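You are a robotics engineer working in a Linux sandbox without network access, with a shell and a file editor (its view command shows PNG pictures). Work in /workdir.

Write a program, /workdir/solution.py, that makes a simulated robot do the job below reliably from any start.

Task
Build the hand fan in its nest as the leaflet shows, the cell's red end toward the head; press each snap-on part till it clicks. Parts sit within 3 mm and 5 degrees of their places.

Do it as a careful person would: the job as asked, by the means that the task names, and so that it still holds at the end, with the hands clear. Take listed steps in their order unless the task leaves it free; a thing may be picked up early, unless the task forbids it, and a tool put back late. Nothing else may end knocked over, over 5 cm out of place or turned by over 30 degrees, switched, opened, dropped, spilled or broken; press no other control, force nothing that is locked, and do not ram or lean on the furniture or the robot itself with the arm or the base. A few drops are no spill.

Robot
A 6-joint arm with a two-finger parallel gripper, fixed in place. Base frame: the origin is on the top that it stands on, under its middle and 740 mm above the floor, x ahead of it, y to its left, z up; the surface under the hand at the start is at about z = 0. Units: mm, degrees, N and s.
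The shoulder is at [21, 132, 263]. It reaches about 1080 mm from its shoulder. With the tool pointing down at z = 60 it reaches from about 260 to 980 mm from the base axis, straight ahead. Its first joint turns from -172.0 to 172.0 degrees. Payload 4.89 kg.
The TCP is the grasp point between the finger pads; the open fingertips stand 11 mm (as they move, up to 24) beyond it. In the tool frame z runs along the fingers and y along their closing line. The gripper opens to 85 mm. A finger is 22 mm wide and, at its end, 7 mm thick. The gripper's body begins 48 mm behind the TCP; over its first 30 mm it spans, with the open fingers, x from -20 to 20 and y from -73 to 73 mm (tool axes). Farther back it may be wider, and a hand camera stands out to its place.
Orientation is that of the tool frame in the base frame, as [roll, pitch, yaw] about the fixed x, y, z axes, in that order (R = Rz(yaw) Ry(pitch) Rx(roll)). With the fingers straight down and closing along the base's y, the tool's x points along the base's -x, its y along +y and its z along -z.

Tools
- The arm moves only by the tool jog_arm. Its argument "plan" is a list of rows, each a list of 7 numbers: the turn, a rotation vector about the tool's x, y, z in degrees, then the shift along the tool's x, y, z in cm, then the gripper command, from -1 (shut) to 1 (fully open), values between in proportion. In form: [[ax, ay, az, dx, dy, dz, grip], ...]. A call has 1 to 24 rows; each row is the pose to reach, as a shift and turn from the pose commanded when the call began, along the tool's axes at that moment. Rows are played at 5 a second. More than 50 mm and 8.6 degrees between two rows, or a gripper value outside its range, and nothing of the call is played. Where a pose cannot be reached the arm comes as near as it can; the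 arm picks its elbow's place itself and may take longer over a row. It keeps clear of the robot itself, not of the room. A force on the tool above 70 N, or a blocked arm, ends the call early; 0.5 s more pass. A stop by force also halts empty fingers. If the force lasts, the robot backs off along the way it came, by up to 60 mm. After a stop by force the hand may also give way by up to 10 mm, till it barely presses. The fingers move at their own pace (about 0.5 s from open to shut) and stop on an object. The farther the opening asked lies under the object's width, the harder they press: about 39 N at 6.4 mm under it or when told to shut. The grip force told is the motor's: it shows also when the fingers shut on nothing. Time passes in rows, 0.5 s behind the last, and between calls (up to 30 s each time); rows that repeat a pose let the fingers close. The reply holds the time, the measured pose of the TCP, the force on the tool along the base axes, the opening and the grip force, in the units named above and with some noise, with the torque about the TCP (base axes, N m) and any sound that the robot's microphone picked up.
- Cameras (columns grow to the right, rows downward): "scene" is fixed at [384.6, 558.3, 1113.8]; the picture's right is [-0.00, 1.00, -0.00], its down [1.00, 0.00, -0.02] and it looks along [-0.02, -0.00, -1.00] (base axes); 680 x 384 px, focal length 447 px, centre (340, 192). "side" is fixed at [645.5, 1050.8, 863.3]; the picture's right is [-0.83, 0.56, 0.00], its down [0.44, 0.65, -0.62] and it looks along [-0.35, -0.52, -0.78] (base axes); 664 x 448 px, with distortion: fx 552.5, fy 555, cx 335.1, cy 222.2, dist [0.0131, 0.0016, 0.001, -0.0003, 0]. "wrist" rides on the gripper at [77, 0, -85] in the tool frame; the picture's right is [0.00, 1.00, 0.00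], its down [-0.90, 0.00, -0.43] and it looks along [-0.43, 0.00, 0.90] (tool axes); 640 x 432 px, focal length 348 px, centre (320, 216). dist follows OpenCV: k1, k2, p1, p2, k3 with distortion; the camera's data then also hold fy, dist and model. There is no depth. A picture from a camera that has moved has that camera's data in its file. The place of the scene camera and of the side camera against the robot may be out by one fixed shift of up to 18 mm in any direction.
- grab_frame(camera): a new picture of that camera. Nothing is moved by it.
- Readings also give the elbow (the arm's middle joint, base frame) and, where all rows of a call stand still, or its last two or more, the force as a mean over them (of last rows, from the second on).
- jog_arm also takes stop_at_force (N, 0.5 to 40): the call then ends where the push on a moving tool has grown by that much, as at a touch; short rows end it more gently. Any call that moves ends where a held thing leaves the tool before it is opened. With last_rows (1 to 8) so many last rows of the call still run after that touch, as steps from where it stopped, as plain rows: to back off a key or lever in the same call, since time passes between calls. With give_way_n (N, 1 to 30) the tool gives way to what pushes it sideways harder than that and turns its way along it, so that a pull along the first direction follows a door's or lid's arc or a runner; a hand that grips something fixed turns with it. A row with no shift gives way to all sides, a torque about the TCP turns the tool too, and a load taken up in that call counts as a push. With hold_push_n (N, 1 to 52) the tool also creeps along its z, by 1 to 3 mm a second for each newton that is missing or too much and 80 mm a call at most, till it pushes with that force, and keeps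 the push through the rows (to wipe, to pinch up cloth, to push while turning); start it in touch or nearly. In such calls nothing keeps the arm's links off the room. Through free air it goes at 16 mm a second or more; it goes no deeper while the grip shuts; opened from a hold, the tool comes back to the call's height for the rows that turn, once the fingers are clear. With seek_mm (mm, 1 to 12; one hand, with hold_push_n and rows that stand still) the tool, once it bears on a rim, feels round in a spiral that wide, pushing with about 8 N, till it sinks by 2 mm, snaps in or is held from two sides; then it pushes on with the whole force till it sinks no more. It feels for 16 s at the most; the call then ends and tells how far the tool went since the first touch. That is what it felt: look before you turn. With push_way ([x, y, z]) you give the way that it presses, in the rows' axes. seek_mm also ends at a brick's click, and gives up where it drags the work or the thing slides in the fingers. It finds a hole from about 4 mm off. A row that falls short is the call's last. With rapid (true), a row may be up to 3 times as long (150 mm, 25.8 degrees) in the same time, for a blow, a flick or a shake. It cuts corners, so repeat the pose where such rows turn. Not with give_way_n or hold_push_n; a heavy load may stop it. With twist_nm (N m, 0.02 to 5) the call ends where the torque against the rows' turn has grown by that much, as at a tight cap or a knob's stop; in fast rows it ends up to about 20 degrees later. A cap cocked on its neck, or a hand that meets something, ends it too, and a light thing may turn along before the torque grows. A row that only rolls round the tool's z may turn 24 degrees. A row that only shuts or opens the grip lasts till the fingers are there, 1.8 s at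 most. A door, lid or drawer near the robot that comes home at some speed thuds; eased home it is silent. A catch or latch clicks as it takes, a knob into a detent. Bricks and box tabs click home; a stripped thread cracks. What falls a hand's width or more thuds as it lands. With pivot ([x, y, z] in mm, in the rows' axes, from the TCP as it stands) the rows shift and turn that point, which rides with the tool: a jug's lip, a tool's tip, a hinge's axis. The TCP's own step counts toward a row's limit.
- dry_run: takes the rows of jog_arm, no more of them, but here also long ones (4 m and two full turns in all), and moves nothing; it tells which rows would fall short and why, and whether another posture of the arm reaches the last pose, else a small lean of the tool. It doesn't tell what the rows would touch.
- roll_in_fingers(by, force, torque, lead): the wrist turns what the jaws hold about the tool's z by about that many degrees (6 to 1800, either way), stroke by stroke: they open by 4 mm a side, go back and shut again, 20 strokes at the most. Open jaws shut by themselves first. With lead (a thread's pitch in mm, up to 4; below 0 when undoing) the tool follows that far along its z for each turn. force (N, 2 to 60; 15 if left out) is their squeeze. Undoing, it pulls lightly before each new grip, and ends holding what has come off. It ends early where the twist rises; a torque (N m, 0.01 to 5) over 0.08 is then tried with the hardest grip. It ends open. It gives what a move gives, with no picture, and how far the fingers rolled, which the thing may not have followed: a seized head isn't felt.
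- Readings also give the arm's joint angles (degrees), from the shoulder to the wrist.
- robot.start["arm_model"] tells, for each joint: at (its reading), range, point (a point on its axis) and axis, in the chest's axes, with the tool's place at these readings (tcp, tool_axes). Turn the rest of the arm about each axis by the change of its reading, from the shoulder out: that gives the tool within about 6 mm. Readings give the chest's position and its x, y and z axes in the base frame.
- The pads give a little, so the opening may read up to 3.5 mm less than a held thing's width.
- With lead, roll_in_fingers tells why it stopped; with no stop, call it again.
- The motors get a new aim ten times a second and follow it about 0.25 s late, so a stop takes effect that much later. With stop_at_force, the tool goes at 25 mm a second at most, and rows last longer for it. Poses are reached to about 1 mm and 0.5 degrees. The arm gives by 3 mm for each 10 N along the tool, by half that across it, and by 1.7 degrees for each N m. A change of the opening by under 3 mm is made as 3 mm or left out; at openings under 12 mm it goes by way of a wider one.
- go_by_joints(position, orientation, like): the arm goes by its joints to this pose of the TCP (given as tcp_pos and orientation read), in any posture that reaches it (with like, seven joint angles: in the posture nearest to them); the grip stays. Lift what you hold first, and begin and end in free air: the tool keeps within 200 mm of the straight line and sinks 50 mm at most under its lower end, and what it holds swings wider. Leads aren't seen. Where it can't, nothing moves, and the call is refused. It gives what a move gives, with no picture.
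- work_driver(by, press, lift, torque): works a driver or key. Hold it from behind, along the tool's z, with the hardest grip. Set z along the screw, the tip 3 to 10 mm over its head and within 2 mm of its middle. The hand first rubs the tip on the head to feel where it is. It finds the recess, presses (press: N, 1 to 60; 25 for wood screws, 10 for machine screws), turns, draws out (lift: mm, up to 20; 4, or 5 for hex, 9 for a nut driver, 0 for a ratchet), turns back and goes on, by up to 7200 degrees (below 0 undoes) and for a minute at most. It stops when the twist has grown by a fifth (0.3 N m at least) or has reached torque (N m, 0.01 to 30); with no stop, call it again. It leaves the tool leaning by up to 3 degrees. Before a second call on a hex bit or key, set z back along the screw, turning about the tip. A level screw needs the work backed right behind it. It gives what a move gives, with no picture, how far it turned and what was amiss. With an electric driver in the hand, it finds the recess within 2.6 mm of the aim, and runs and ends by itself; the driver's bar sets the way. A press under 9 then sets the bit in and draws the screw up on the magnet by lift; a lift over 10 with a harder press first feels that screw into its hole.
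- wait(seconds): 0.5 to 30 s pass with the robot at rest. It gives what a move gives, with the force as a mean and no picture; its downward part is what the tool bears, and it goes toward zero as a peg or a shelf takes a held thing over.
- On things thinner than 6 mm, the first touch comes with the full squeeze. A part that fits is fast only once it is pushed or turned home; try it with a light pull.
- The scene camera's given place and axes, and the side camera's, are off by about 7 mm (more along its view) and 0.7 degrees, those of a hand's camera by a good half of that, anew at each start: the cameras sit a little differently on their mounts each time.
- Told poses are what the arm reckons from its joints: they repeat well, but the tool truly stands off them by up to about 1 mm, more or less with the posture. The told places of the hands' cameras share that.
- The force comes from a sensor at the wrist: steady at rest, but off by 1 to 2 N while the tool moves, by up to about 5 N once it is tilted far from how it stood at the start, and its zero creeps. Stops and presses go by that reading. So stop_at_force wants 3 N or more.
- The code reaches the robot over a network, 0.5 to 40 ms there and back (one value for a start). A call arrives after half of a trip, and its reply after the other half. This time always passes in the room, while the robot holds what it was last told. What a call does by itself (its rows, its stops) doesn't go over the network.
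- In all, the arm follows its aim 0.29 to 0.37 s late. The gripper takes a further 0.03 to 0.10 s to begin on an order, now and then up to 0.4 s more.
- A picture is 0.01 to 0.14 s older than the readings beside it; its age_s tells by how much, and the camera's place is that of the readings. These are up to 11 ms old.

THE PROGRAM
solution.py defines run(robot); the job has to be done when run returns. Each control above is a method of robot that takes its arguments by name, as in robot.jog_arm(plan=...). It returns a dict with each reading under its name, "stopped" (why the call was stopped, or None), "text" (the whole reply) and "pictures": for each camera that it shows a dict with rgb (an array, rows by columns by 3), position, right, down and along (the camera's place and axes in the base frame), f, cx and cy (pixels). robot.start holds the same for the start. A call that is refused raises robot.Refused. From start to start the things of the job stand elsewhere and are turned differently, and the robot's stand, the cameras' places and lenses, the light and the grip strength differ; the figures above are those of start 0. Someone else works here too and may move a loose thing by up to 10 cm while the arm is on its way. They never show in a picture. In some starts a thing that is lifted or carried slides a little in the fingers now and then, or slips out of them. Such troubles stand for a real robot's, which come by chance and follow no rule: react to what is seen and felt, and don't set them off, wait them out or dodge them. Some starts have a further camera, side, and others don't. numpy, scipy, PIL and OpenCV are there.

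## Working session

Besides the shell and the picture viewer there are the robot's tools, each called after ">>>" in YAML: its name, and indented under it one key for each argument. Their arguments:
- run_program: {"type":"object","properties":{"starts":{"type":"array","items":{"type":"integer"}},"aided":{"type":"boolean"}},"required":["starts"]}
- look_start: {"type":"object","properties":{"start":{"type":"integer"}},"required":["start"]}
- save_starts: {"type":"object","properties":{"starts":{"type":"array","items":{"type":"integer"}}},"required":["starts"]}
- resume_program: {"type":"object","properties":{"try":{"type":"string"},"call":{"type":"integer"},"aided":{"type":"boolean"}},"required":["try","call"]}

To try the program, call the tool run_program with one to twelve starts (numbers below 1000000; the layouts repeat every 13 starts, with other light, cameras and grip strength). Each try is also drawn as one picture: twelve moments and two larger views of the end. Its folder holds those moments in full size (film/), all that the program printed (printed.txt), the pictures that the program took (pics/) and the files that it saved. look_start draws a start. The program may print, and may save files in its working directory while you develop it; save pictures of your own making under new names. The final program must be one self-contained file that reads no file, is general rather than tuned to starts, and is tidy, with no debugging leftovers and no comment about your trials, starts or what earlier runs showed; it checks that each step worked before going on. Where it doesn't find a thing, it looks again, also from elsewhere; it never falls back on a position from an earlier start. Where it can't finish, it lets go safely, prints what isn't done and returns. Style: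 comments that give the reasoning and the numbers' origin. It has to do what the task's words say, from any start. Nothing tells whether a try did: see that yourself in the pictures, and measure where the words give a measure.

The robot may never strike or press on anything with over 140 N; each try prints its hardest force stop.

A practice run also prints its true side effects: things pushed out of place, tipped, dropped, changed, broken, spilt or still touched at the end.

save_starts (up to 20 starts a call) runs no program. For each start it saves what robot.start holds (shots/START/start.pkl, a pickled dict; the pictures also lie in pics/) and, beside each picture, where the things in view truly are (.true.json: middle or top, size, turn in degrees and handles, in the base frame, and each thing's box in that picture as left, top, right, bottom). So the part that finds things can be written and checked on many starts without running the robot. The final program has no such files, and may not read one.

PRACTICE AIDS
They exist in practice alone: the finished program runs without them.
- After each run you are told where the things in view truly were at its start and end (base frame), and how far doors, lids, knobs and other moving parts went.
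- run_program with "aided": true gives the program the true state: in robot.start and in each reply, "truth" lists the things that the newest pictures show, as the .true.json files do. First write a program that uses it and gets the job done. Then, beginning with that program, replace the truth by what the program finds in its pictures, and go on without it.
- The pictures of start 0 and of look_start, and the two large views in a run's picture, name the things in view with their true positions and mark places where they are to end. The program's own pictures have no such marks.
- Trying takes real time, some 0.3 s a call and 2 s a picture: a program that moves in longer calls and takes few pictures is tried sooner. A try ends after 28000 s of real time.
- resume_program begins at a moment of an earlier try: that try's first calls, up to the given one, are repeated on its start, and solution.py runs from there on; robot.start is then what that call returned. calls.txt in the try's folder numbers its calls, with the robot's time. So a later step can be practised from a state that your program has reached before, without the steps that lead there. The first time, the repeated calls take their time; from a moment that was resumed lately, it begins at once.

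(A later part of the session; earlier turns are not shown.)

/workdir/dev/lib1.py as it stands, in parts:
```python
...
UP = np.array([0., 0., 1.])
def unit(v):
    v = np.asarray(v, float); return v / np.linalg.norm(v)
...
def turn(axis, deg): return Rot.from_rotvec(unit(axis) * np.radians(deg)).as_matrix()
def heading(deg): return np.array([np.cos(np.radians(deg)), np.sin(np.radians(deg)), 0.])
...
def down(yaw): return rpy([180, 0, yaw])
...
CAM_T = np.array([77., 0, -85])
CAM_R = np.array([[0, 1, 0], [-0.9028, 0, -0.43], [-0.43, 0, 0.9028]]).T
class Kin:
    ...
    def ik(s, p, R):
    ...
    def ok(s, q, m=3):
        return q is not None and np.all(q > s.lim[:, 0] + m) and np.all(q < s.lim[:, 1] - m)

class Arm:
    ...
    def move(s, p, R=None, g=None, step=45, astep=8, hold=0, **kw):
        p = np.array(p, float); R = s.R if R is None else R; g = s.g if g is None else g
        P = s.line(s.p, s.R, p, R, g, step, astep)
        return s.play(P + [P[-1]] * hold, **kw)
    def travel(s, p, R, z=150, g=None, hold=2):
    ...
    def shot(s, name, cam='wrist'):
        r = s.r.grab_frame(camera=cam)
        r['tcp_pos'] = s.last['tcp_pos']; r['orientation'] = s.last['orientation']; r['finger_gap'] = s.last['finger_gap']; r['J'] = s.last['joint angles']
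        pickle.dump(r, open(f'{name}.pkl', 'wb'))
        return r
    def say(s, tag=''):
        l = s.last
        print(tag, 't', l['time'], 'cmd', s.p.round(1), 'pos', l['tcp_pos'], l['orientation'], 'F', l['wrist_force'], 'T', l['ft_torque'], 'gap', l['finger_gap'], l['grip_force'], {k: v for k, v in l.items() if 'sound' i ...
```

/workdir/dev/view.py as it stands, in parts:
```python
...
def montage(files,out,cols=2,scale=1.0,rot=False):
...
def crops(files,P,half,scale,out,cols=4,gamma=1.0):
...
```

View /workdir/dev/m1.png

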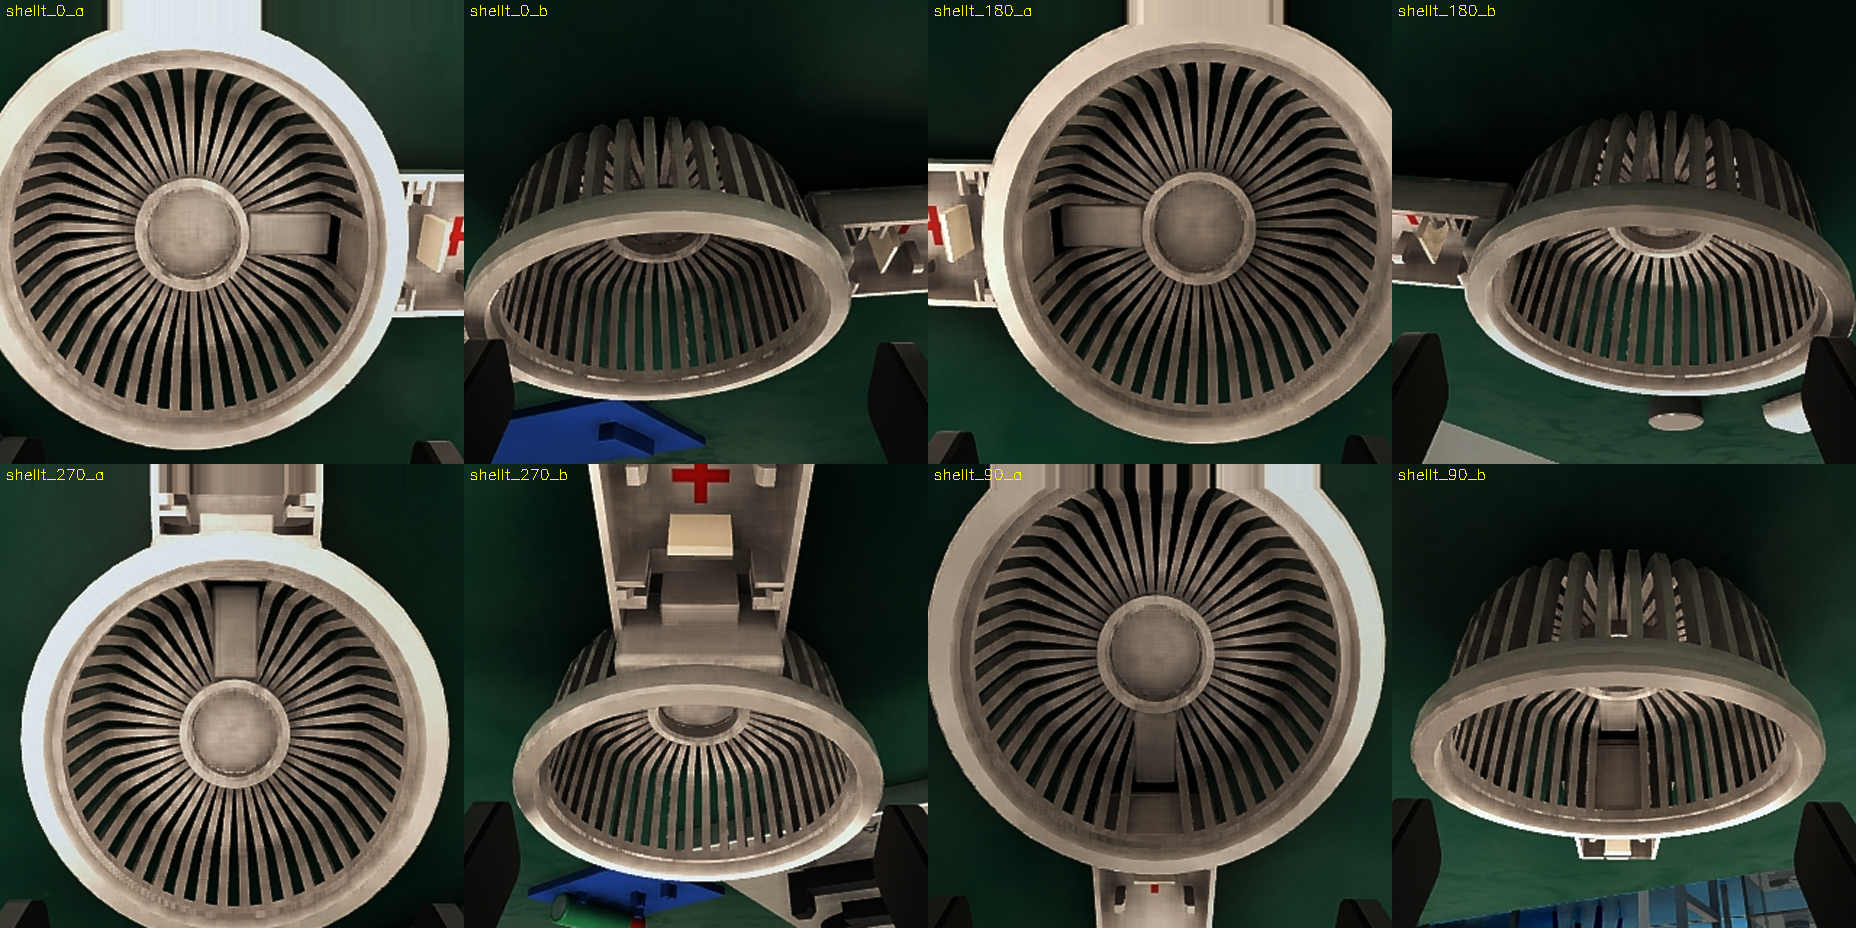

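View /workdir/dev/m2.png

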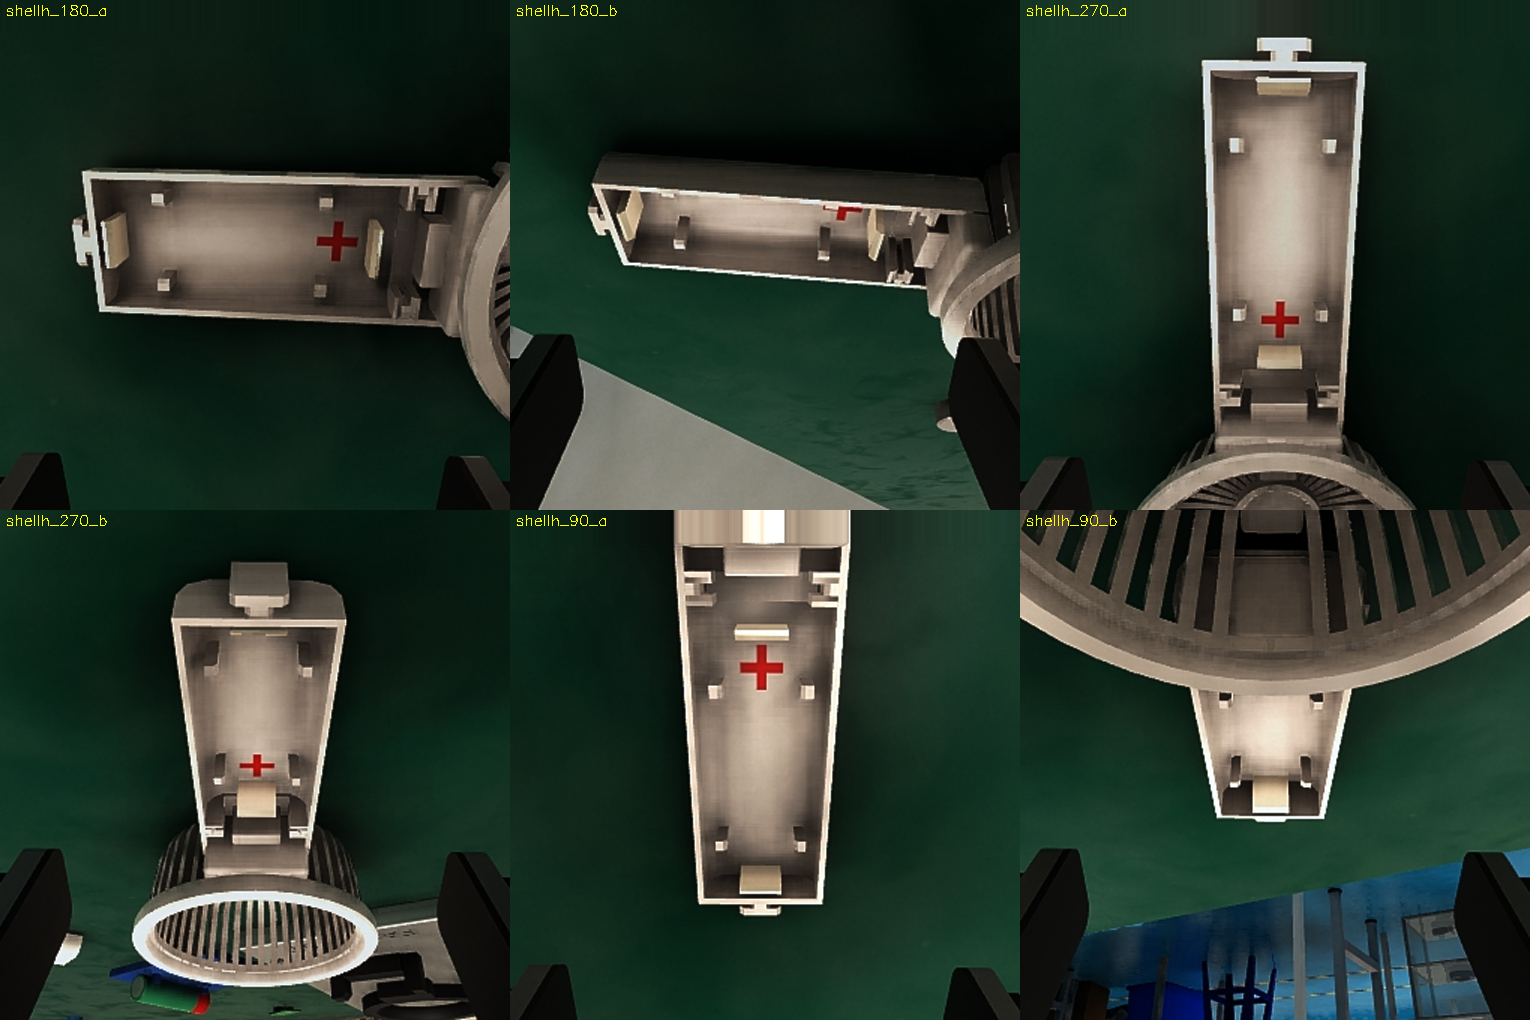

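View /workdir/dev/m3.png

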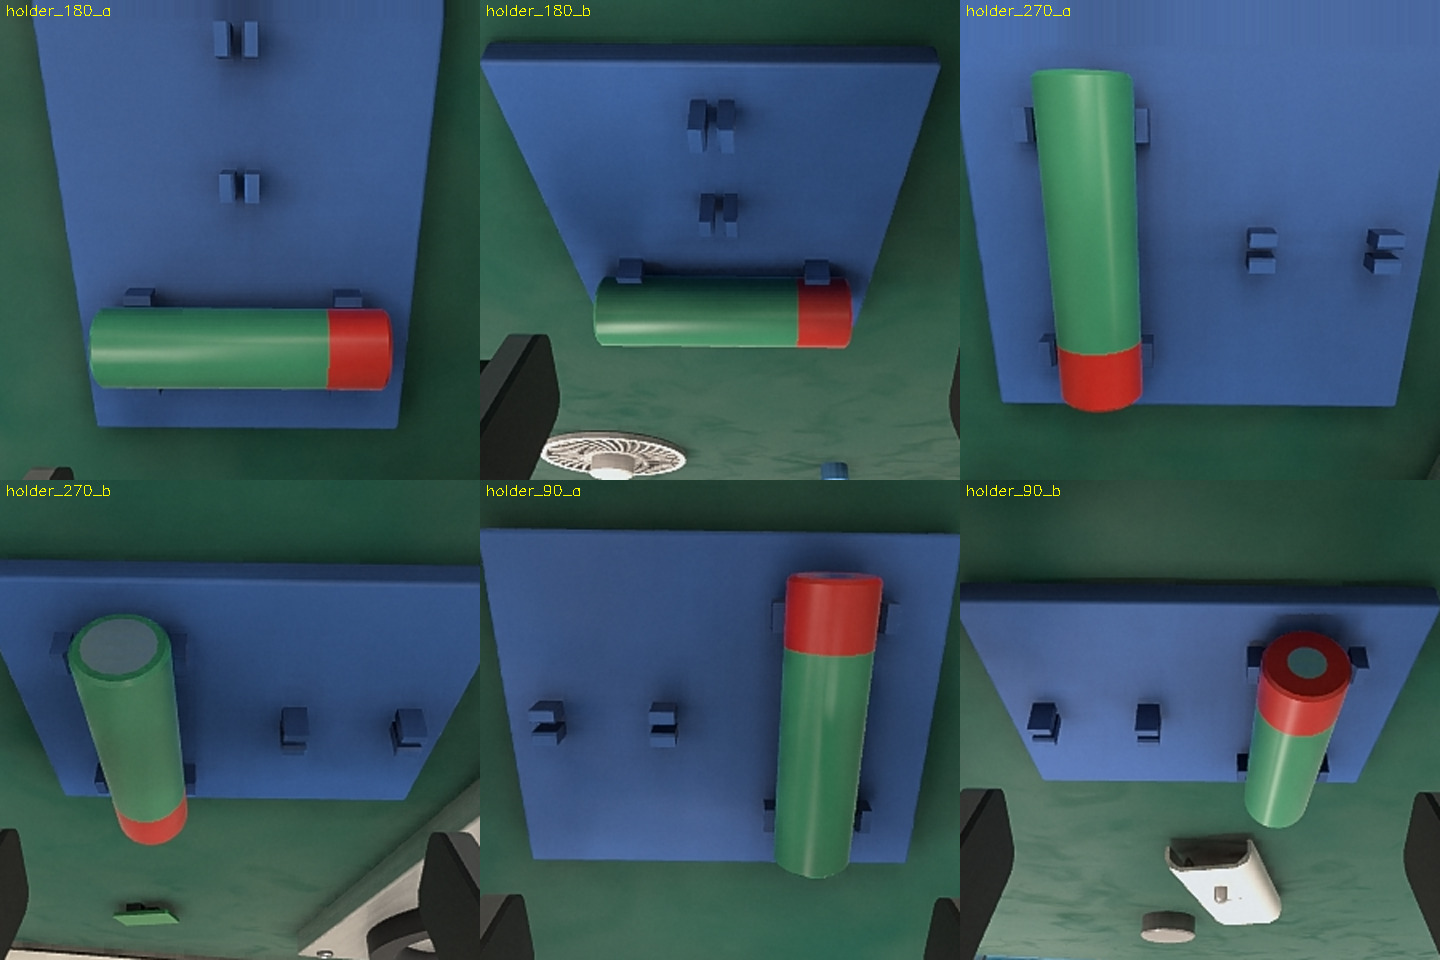

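```bash
cd /workdir && python3 - <<'EOF'
import sys,glob; sys.path.insert(0,'dev')
from view import *
g=lambda s:sorted(glob.glob(s))
R='runs/005_start12/'; S='runs/005_start6/'
def row(files,P,half,scale,gam=1.0):
    crops(files,P,half,scale,'dev/t.png',cols=len(files),gamma=gam); return cv2.resize(cv2.imread('dev/t.png'),(360*len(files),360))
a=np.hstack([row([R+'motor_0_a.pkl',R+'motor_90_b.pkl'],[405,45,12],60,3),row([R+'cap_0_a.pkl',R+'cap_90_b.pkl'],[497,-528,6],75,2.4)])
b=np.hstack([row([S+'knob_0_a.pkl',S+'knob_180_b.pkl'],[235,682,5],45,4),row([S+'guard_0_a.pkl',S+'guard_180_b.pkl'],[211,826,6],150,1.2,1.5)])
c=row([R+'cover_0_a.pkl',R+'cover_0_b.pkl',R+'cover_90_b.pkl',R+'cover_270_b.pkl'],[573,-470,8],150,1.2,1.5)
cv2.imwrite('dev/m1.png',np.vstack([a,b,c]))
montage(g(R+'nest*.pkl'),'dev/m2.png',3,1)
EOF
```

```text
(no output)
```

View /workdir/dev/m1.png

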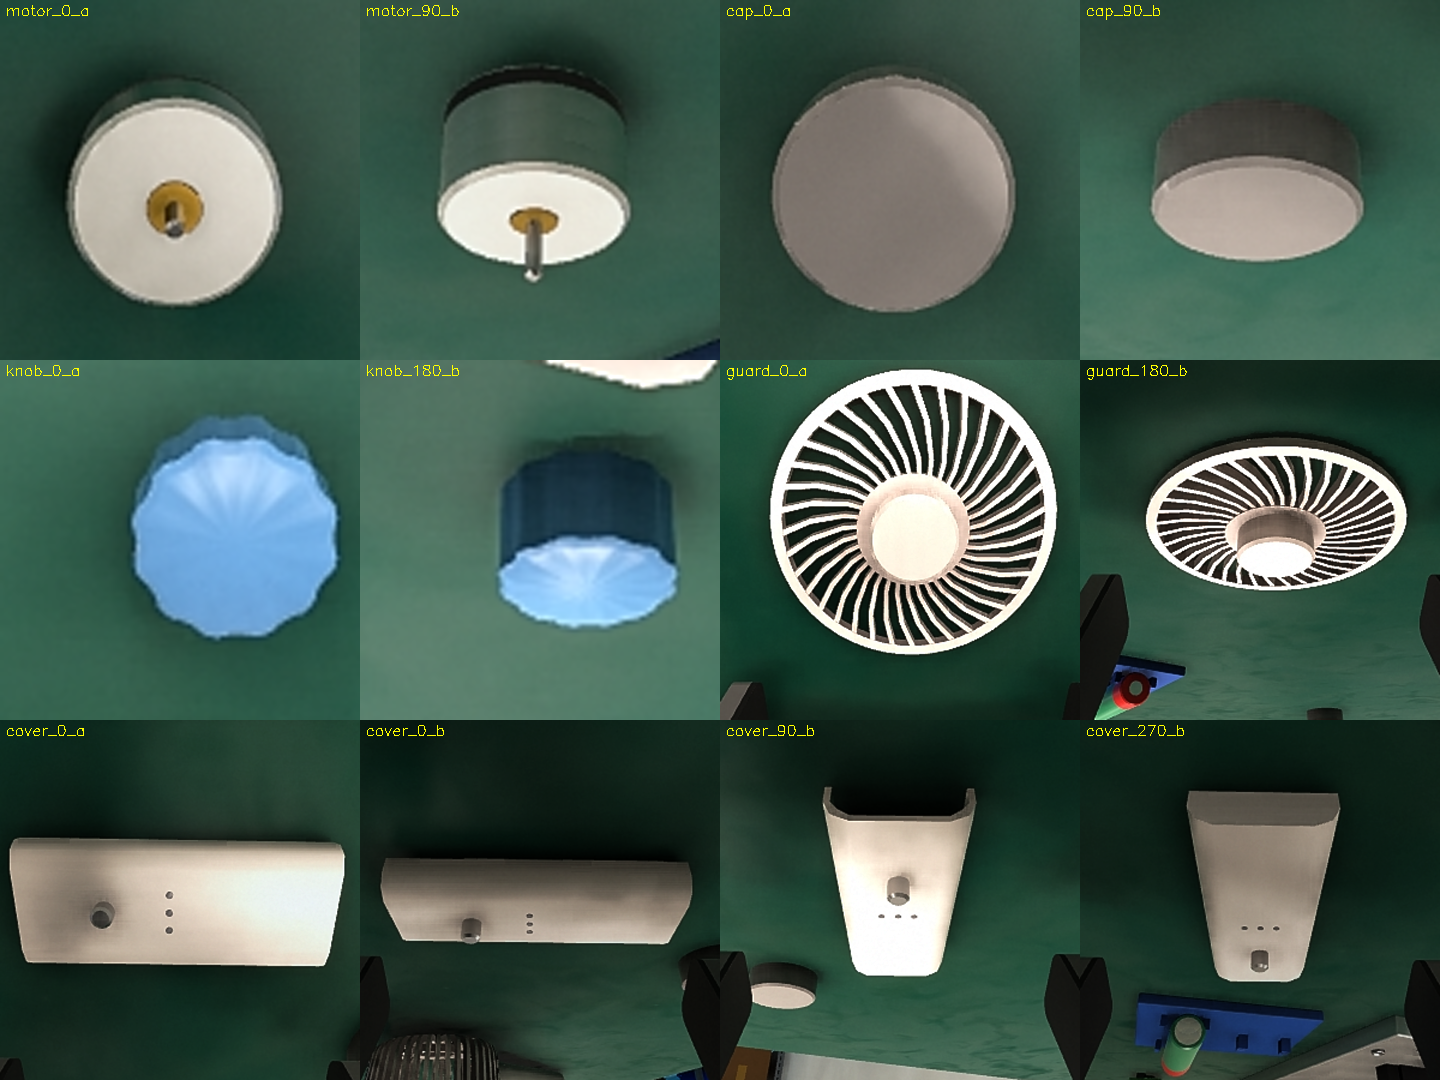

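View /workdir/dev/m2.png

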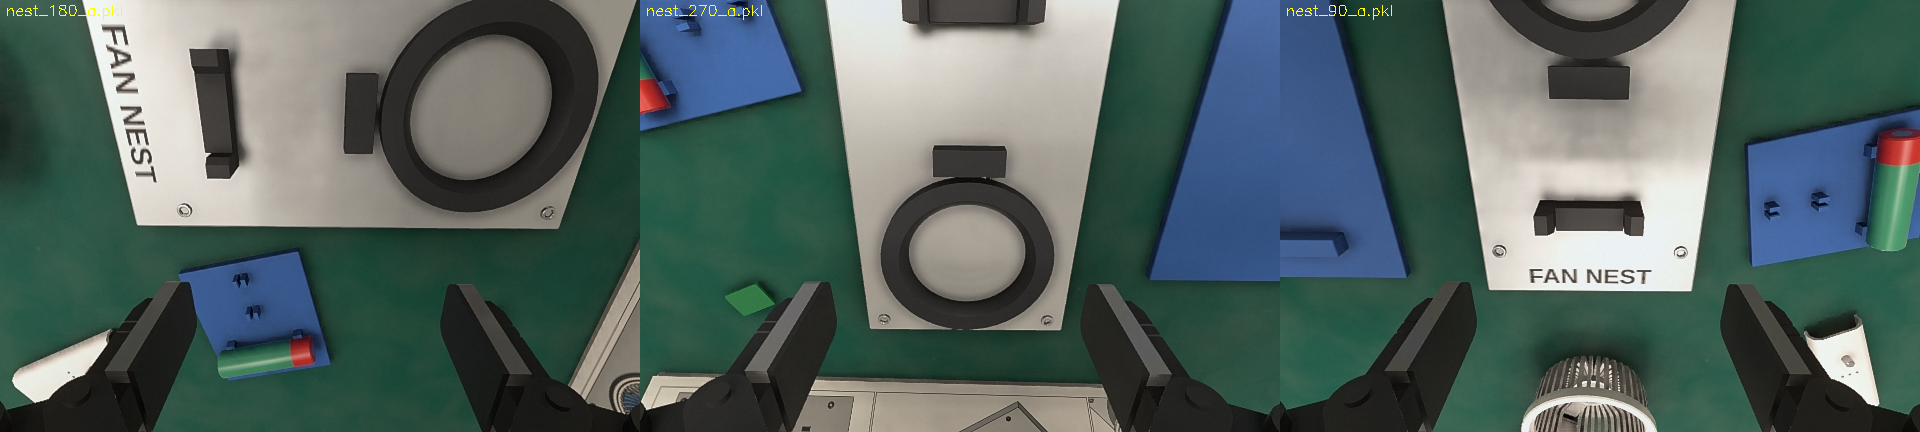

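```bash
cd /workdir && cat > dev/e4.py <<'EOF'
def run(robot):
    a = Arm(robot)
    s12 = robot.start['tcp_pos'][0] > 500
    if s12:
        c = np.array([570., -215, 10]); k = 0
        ys = [y for y in range(0, 360, 45) if a.k.ok(a.k.ik(c + [0, 0, 150], down(y)), 10)]
        ys.sort(key=lambda y: a.k.ik(c + [0, 0, 50], down(y))[5])
        for y in ys:
            for lean, d in ((0, 260), (-25, 230), (22, 240)):
                R = turn(heading(y + 90), lean) @ down(y)
                p = c - R @ CAM_R @ unit([0, -0.12, 1]) * d - R @ CAM_T
                cam = p + R @ CAM_T; W = p - 242 * R[:, 2]
                if max((x - c) @ heading(45) - 0.7 * x[2] for x in (cam, p, W)) > 40: continue
                if a.k.ok(a.k.ik(p, R)):
                    a.travel(p, R, z=150); a.shot(f'nest_{k}'); k += 1
        a.travel([430, -230, 40], down(180))
        for g in (85, 60, 40, 24, 12, 0):
            a.move([430, -230, 32], g=g / 42.5 - 1, hold=4); a.shot(f'fing_{g}')
            r = a.move([430, -230, 5], step=3, stop_at_force=3); a.say(f'touch {g}')
            if g == 85: print(r['text'])
            r = robot.wait(seconds=0.6); a.last = r; a.say('   wait')
        a.move([430, -230, 60], hold=2); a.say()
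        for d in (0.2, 0.4, 0.6, 0.8, 1.0, 0.8, 0.6, 0.4, 0.2, 0):
            a.move([430 + d, -230 + d, 60 + d], hold=0); a.say()
    else:
        c = np.array([398., 308, 0]); yaw0 = -49
        ys = [yaw0 + d for d in (0, 90, 180, 270)]
        ys.sort(key=lambda y: -a.k.ik(c + [0, 0, 50], down(y))[5])
        for y in ys:
            tag = int(round(y - yaw0)); zt = 46
            for R, p, n in ((down(y), c - heading(y) * 45 + UP * zt, 'a'), (turn(heading(y + 90), 28) @ down(y), c + heading(y) * 5 + UP * zt, 'b')):
                if a.k.ok(a.k.ik(p, R), 1):
                    a.travel(p, R, z=zt + 40); a.shot(f'tail_{tag}_{n}')
EOF
cat dev/lib1.py dev/e4.py > solution.py
```

```text
(no output)
```

>>> run_program:
  starts: [12,4]

```text
start 12: the program ran to its end; ended at 95 s after 79 calls; force stops 0; side effects: none; picture: runs/006_start12/film.png
truly, at the start (base frame, mm): rear shell middle [378.0, -368.0, 18.0], turned -74.0 degrees; circuit board middle [753.0, -229.0, 3.0], turned 160.0 degrees; fan motor middle [405.0, 45.0, 12.0], turned 123.0 degrees; small rotor middle [254.0, 110.0, 8.0], turned 128.0 degrees; battery cell middle [657.0, -352.0, 15.0], turned -32.0 degrees; handle cover middle [573.0, -470.0, 10.0], turned -18.0 degrees; speed knob middle [878.0, -423.0, 5.0], turned -33.0 degrees; tail loop middle [207.0, -65.0, 12.0], turned -151.0 degrees; front guard middle [787.0, -516.0, 6.0], turned -164.0 degrees; hub cap middle [497.0, -528.0, 5.0], turned -147.0 degrees; hand fan leaflet middle [796.0, -23.0, 133.0], turned -47.0 degrees; shell rest middle [446.0, -91.0, 8.0], turned -45.0 degrees
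truly, at the end (base frame, mm): rear shell middle [378.0, -368.0, 18.0], turned -74.0 degrees; circuit board middle [753.0, -229.0, 3.0], turned 160.0 degrees; fan motor middle [405.0, 45.0, 12.0], turned 123.0 degrees; small rotor middle [254.0, 110.0, 8.0], turned 128.0 degrees; battery cell middle [657.0, -352.0, 15.0], turned -32.0 degrees; handle cover middle [573.0, -470.0, 10.0], turned -18.0 degrees; speed knob middle [878.0, -423.0, 5.0], turned -33.0 degrees; tail loop middle [207.0, -65.0, 12.0], turned -151.0 degrees; front guard middle [787.0, -516.0, 6.0], turned -164.0 degrees; hub cap middle [497.0, -528.0, 5.0], turned -147.0 degrees; shell rest middle [447.0, -126.0, 8.0], turned -45.0 degrees; cell holder middle [638.0, -340.0, 7.0], turned -32.0 degrees; hand fan leaflet middle [796.0, -23.0, 133.0], turned -47.0 degrees
 [179.9, 0.0, 180.0] F [-0.5, -0.4, 1.7] T [0.07, -0.08, 0.02] gap 24.4 0.1 {}
STOPPED stopped in row 3: the force on the tool changed by as much as was asked; the commanded pose now lies on the row's line, as far along as the tool got
touch 12 t 80.3 cmd [ 430.  -229.6   30.2] pos [430.0, -229.6, 30.2] [179.9, 0.0, 180.0] F [-0.3, -0.3, 0.5] T [0.03, -0.05, 0.02] gap 12.3 0.1 {}
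   wait t 81.4 cmd [ 430.  -229.6   30.2] pos [430.1, -229.7, 30.6] [-180.0, 0.0, 180.0] F [-0.1, -0.5, 0.8] T [0.08, -0.02, 0.0] gap 12.3 0.1 {}
STOPPED stopped in row 3: the force on the tool changed by as much as was asked; the commanded pose now lies on the row's line, as far along as the tool got
touch 0 t 84.2 cmd [ 429.8 -230.    29.7] pos [429.8, -230.0, 29.7] [179.9, 0.0, 180.0] F [-0.5, -0.9, 1.4] T [0.11, -0.06, 0.0] gap 0.0 39.0 {}
   wait t 85.4 cmd [ 429.8 -230.    29.7] pos [429.8, -230.0, 29.7] [-180.0, 0.0, 180.0] F [-0.4, -0.7, 1.2] T [0.09, -0.04, 0.0] gap 0.0 38.9 {}
 t 86.6 cmd [ 430. -230.   60.] pos [430.5, -230.2, 60.0] [-180.0, 0.0, 180.0] F [-0.5, -1.1, 0.6] T [0.16, -0.07, -0.02] gap 0.0 38.5 {}
 t 87.5 cmd [ 430.2 -229.8   60.2] pos [430.5, -230.2, 59.9] [179.9, 0.0, 180.0] F [-0.4, -1.1, 0.4] T [0.16, -0.06, -0.02] gap 0.0 39.0 {}
 t 88.3 cmd [ 430.4 -229.6   60.4] pos [430.6, -230.2, 59.9] [179.9, 0.0, 180.0] F [-0.4, -1.0, 0.6] T [0.15, -0.05, -0.01] gap 0.0 39.0 {}
 t 89.2 cmd [ 430.6 -229.4   60.6] pos [430.7, -230.1, 60.8] [-180.0, 0.0, 180.0] F [-0.1, -1.5, 0.4] T [0.23, 0.01, -0.01] gap 0.0 39.1 {}
 t 90.0 cmd [ 430.8 -229.2   60.8] pos [430.9, -229.3, 60.7] [-180.0, 0.0, 180.0] F [-0.3, -1.4, 0.1] T [0.21, -0.03, -0.01] gap 0.0 39.0 {}
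 t 90.8 cmd [ 431. -229.   61.] pos [430.9, -229.3, 60.7] [179.9, 0.0, 180.0] F [-0.4, -1.5, 0.2] T [0.21, -0.05, 0.0] gap 0.0 38.8 {}
 t 91.7 cmd [ 430.8 -229.2   60.8] pos [430.9, -229.3, 60.7] [179.9, 0.0, 180.0] F [-0.1, -1.6, 0.2] T [0.23, -0.01, 0.0] gap 0.0 38.8 {}
 t 92.5 cmd [ 430.6 -229.4   60.6] pos [430.9, -229.3, 60.7] [-180.0, 0.0, 180.0] F [-0.2, -1.9, 0.1] T [0.27, -0.03, 0.0] gap 0.0 39.7 {}
 t 93.4 cmd [ 430.4 -229.6   60.4] pos [430.8, -230.0, 60.8] [179.9, 0.0, 180.0] F [-0.4, -1.1, 0.4] T [0.17, -0.04, 0.0] gap 0.0 39.6 {}
 t 94.2 cmd [ 430.2 -229.8   60.2] pos [430.8, -230.0, 60.9] [179.9, 0.0, 180.0] F [-0.4, -1.3, 0.3] T [0.19, -0.04, 0.01] gap 0.0 38.6 {}
 t 95.1 cmd [ 430. -230.   60.] pos [430.9, -230.2, 59.8] [179.9, 0.0, 180.0] F [-0.7, -0.8, 0.5] T [0.11, -0.07, 0.0] gap 0.0 39.0 {}

start 4: the program ran to its end; ended at 27 s after 16 calls; force stops 0; side effects: none; picture: runs/006_start4/film.png
truly, at the start (base frame, mm): rear shell middle [178.0, 393.0, 24.0], turned 85.0 degrees; circuit board middle [230.0, 768.0, 3.0], turned 88.0 degrees; fan motor middle [420.0, 623.0, 12.0], turned -30.0 degrees; small rotor middle [167.0, 267.0, 8.0], turned 84.0 degrees; battery cell middle [344.0, 734.0, 15.0], turned 97.0 degrees; handle cover middle [131.0, 698.0, 10.0], turned 98.0 degrees; speed knob middle [396.0, 843.0, 5.0], turned -32.0 degrees; tail loop middle [398.0, 308.0, 12.0], turned -49.0 degrees; front guard middle [147.0, 858.0, 7.0], turned 176.0 degrees; hub cap middle [479.0, 600.0, 5.0], turned 44.0 degrees; shell rest middle [245.0, 396.0, 8.0], turned 96.0 degrees
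truly, at the end (base frame, mm): rear shell middle [178.0, 393.0, 24.0], turned 85.0 degrees; circuit board middle [230.0, 768.0, 3.0], turned 88.0 degrees; fan motor middle [420.0, 623.0, 12.0], turned -30.0 degrees; small rotor middle [167.0, 267.0, 8.0], turned 84.0 degrees; battery cell middle [344.0, 734.0, 15.0], turned 97.0 degrees; handle cover middle [131.0, 698.0, 10.0], turned 98.0 degrees; speed knob middle [396.0, 843.0, 5.0], turned -32.0 degrees; tail loop middle [398.0, 308.0, 12.0], turned -49.0 degrees; front guard middle [147.0, 858.0, 7.0], turned 176.0 degrees; hub cap middle [479.0, 600.0, 5.0], turned 44.0 degrees; shell rest middle [245.0, 396.0, 8.0], turned 96.0 degrees; cell holder middle [347.0, 712.0, 7.0], turned 97.0 degrees
```

```bash
cd /workdir && head -40 runs/006_start12/printed.txt | cut -c1-220; ls runs/006_start12/*.pkl | wc -l; python3 - <<'EOF'
import sys,glob; sys.path.insert(0,'dev')
from view import *
g=lambda s:sorted(glob.glob(s))
crops(g('runs/006_start4/tail*.pkl'),[398,308,12],80,2.5,'dev/m1.png',gamma=0.8)
montage([f'runs/006_start12/nest_{i}.pkl' for i in (0,1,2,6,7,8)],'dev/m2.png',3,0.9)
EOF
```

```text
STOPPED stopped in row 7: the force on the tool changed by as much as was asked; the commanded pose now lies on the row's line, as far along as the tool got
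touch 85 t 64.2 cmd [ 430.2 -229.9   16.7] pos [430.2, -229.9, 16.7] [179.9, 0.0, 180.0] F [-0.4, -1.1, 2.1] T [0.15, -0.06, 0.01] gap 85.1 0.0 {}
time: 64.2
tcp_pos: [430.2, -229.9, 16.7]
orientation: [179.9, 0.0, 180.0]
wrist_force: [-0.4, -1.1, 2.1]
ft_torque: [0.15, -0.06, 0.01]
finger_gap: 85.1
grip_force: 0.0
joint angles: [-49.8, 28.9, 0.0, 134.9, 163.7, 89.9, -49.8]
elbow: [198.0, -152.0, 635.0]
joints allow a turn about the tool's z of: [220.0, -120.0]
chest position: [0.0, -0.1, 263.1]
chest axes: [[1.0, 0.0, 0.0], [0.0, 1.0, 0.0], [0.0, 0.0, 1.0]]
stopped in row 7: the force on the tool changed by as much as was asked; the commanded pose now lies on the row's line, as far along as the tool got
   wait t 65.3 cmd [ 430.2 -229.9   16.7] pos [430.2, -229.9, 16.8] [-180.0, 0.0, 180.0] F [-0.2, -1.1, 2.2] T [0.14, -0.04, 0.01] gap 85.1 0.1 {}
STOPPED stopped in row 5: the force on the tool changed by as much as was asked; the commanded pose now lies on the row's line, as far along as the tool got
touch 60 t 68.5 cmd [ 429.8 -230.8   24.7] pos [429.8, -230.8, 24.7] [179.9, 0.0, 180.0] F [-0.5, -0.6, 1.7] T [0.07, -0.04, 0.01] gap 59.9 0.1 {}
   wait t 69.6 cmd [ 429.8 -230.8   24.7] pos [429.8, -230.8, 24.8] [-180.0, 0.0, 180.0] F [-0.7, -0.7, 1.8] T [0.08, -0.06, 0.02] gap 59.9 0.1 {}
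STOPPED stopped in row 3: the force on the tool changed by as much as was asked; the commanded pose now lies on the row's line, as far along as the tool got
touch 40 t 72.5 cmd [ 430.1 -229.2   28.1] pos [430.1, -229.2, 28.1] [179.9, 0.0, 180.0] F [0.5, -0.6, 1.9] T [0.09, 0.06, -0.02] gap 40.3 0.5 {}
   wait t 73.6 cmd [ 430.1 -229.2   28.1] pos [430.1, -229.2, 28.2] [-180.0, 0.0, 180.0] F [0.4, -0.5, 1.4] T [0.09, 0.06, 0.0] gap 40.3 0.2 {}
STOPPED stopped in row 3: the force on the tool changed by as much as was asked; the commanded pose now lies on the row's line, as far along as the tool got
touch 24 t 76.4 cmd [ 429.9 -230.1   29.9] pos [429.9, -230.1, 29.9] [179.9, 0.0, 180.0] F [-0.5, -0.5, 2.5] T [0.06, -0.11, 0.0] gap 24.4 0.1 {}
   wait t 77.5 cmd [ 429.9 -230.1   29.9] pos [429.9, -230.1, 29.9] [179.9, 0.0, 180.0] F [-0.5, -0.4, 1.7] T [0.07, -0.08, 0.02] gap 24.4 0.1 {}
STOPPED stopped in row 3: the force on the tool changed by as much as was asked; the commanded pose now lies on the row's line, as far along as the tool got
touch 12 t 80.3 cmd [ 430.  -229.6   30.2] pos [430.0, -229.6, 30.2] [179.9, 0.0, 180.0] F [-0.3, -0.3, 0.5] T [0.03, -0.05, 0.02] gap 12.3 0.1 {}
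   wait t 81.4 cmd [ 430.  -229.6   30.2] pos [430.1, -229.7, 30.6] [-180.0, 0.0, 180.0] F [-0.1, -0.5, 0.8] T [0.08, -0.02, 0.0] gap 12.3 0.1 {}
STOPPED stopped in row 3: the force on the tool changed by as much as was asked; the commanded pose now lies on the row's line, as far along as the tool got
touch 0 t 84.2 cmd [ 429.8 -230.    29.7] pos [429.8, -230.0, 29.7] [179.9, 0.0, 180.0] F [-0.5, -0.9, 1.4] T [0.11, -0.06, 0.0] gap 0.0 39.0 {}
   wait t 85.4 cmd [ 429.8 -230.    29.7] pos [429.8, -230.0, 29.7] [-180.0, 0.0, 180.0] F [-0.4, -0.7, 1.2] T [0.09, -0.04, 0.0] gap 0.0 38.9 {}
 t 86.6 cmd [ 430. -230.   60.] pos [430.5, -230.2, 60.0] [-180.0, 0.0, 180.0] F [-0.5, -1.1, 0.6] T [0.16, -0.07, -0.02] gap 0.0 38.5 {}
 t 87.5 cmd [ 430.2 -229.8   60.2] pos [430.5, -230.2, 59.9] [179.9, 0.0, 180.0] F [-0.4, -1.1, 0.4] T [0.16, -0.06, -0.02] gap 0.0 39.0 {}
 t 88.3 cmd [ 430.4 -229.6   60.4] pos [430.6, -230.2, 59.9] [179.9, 0.0, 180.0] F [-0.4, -1.0, 0.6] T [0.15, -0.05, -0.01] gap 0.0 39.0 {}
 t 89.2 cmd [ 430.6 -229.4   60.6] pos [430.7, -230.1, 60.8] [-180.0, 0.0, 180.0] F [-0.1, -1.5, 0.4] T [0.23, 0.01, -0.01] gap 0.0 39.1 {}
 t 90.0 cmd [ 430.8 -229.2   60.8] pos [430.9, -229.3, 60.7] [-180.0, 0.0, 180.0] F [-0.3, -1.4, 0.1] T [0.21, -0.03, -0.01] gap 0.0 39.0 {}
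 t 90.8 cmd [ 431. -229.   61.] pos [430.9, -229.3, 60.7] [179.9, 0.0, 180.0] F [-0.4, -1.5, 0.2] T [0.21, -0.05, 0.0] gap 0.0 38.8 {}
 t 91.7 cmd [ 430.8 -229.2   60.8] pos [430.9, -229.3, 60.7] [179.9, 0.0, 180.0] F [-0.1, -1.6, 0.2] T [0.23, -0.01, 0.0] gap 0.0 38.8 {}
 t 92.5 cmd [ 430.6 -229.4   60.6] pos [430.9, -229.3, 60.7] [-180.0, 0.0, 180.0] F [-0.2, -1.9, 0.1] T [0.27, -0.03, 0.0] gap 0.0 39.7 {}
 t 93.4 cmd [ 430.4 -229.6   60.4] pos [430.8, -230.0, 60.8] [179.9, 0.0, 180.0] F [-0.4, -1.1, 0.4] T [0.17, -0.04, 0.0] gap 0.0 39.6 {}
27
```

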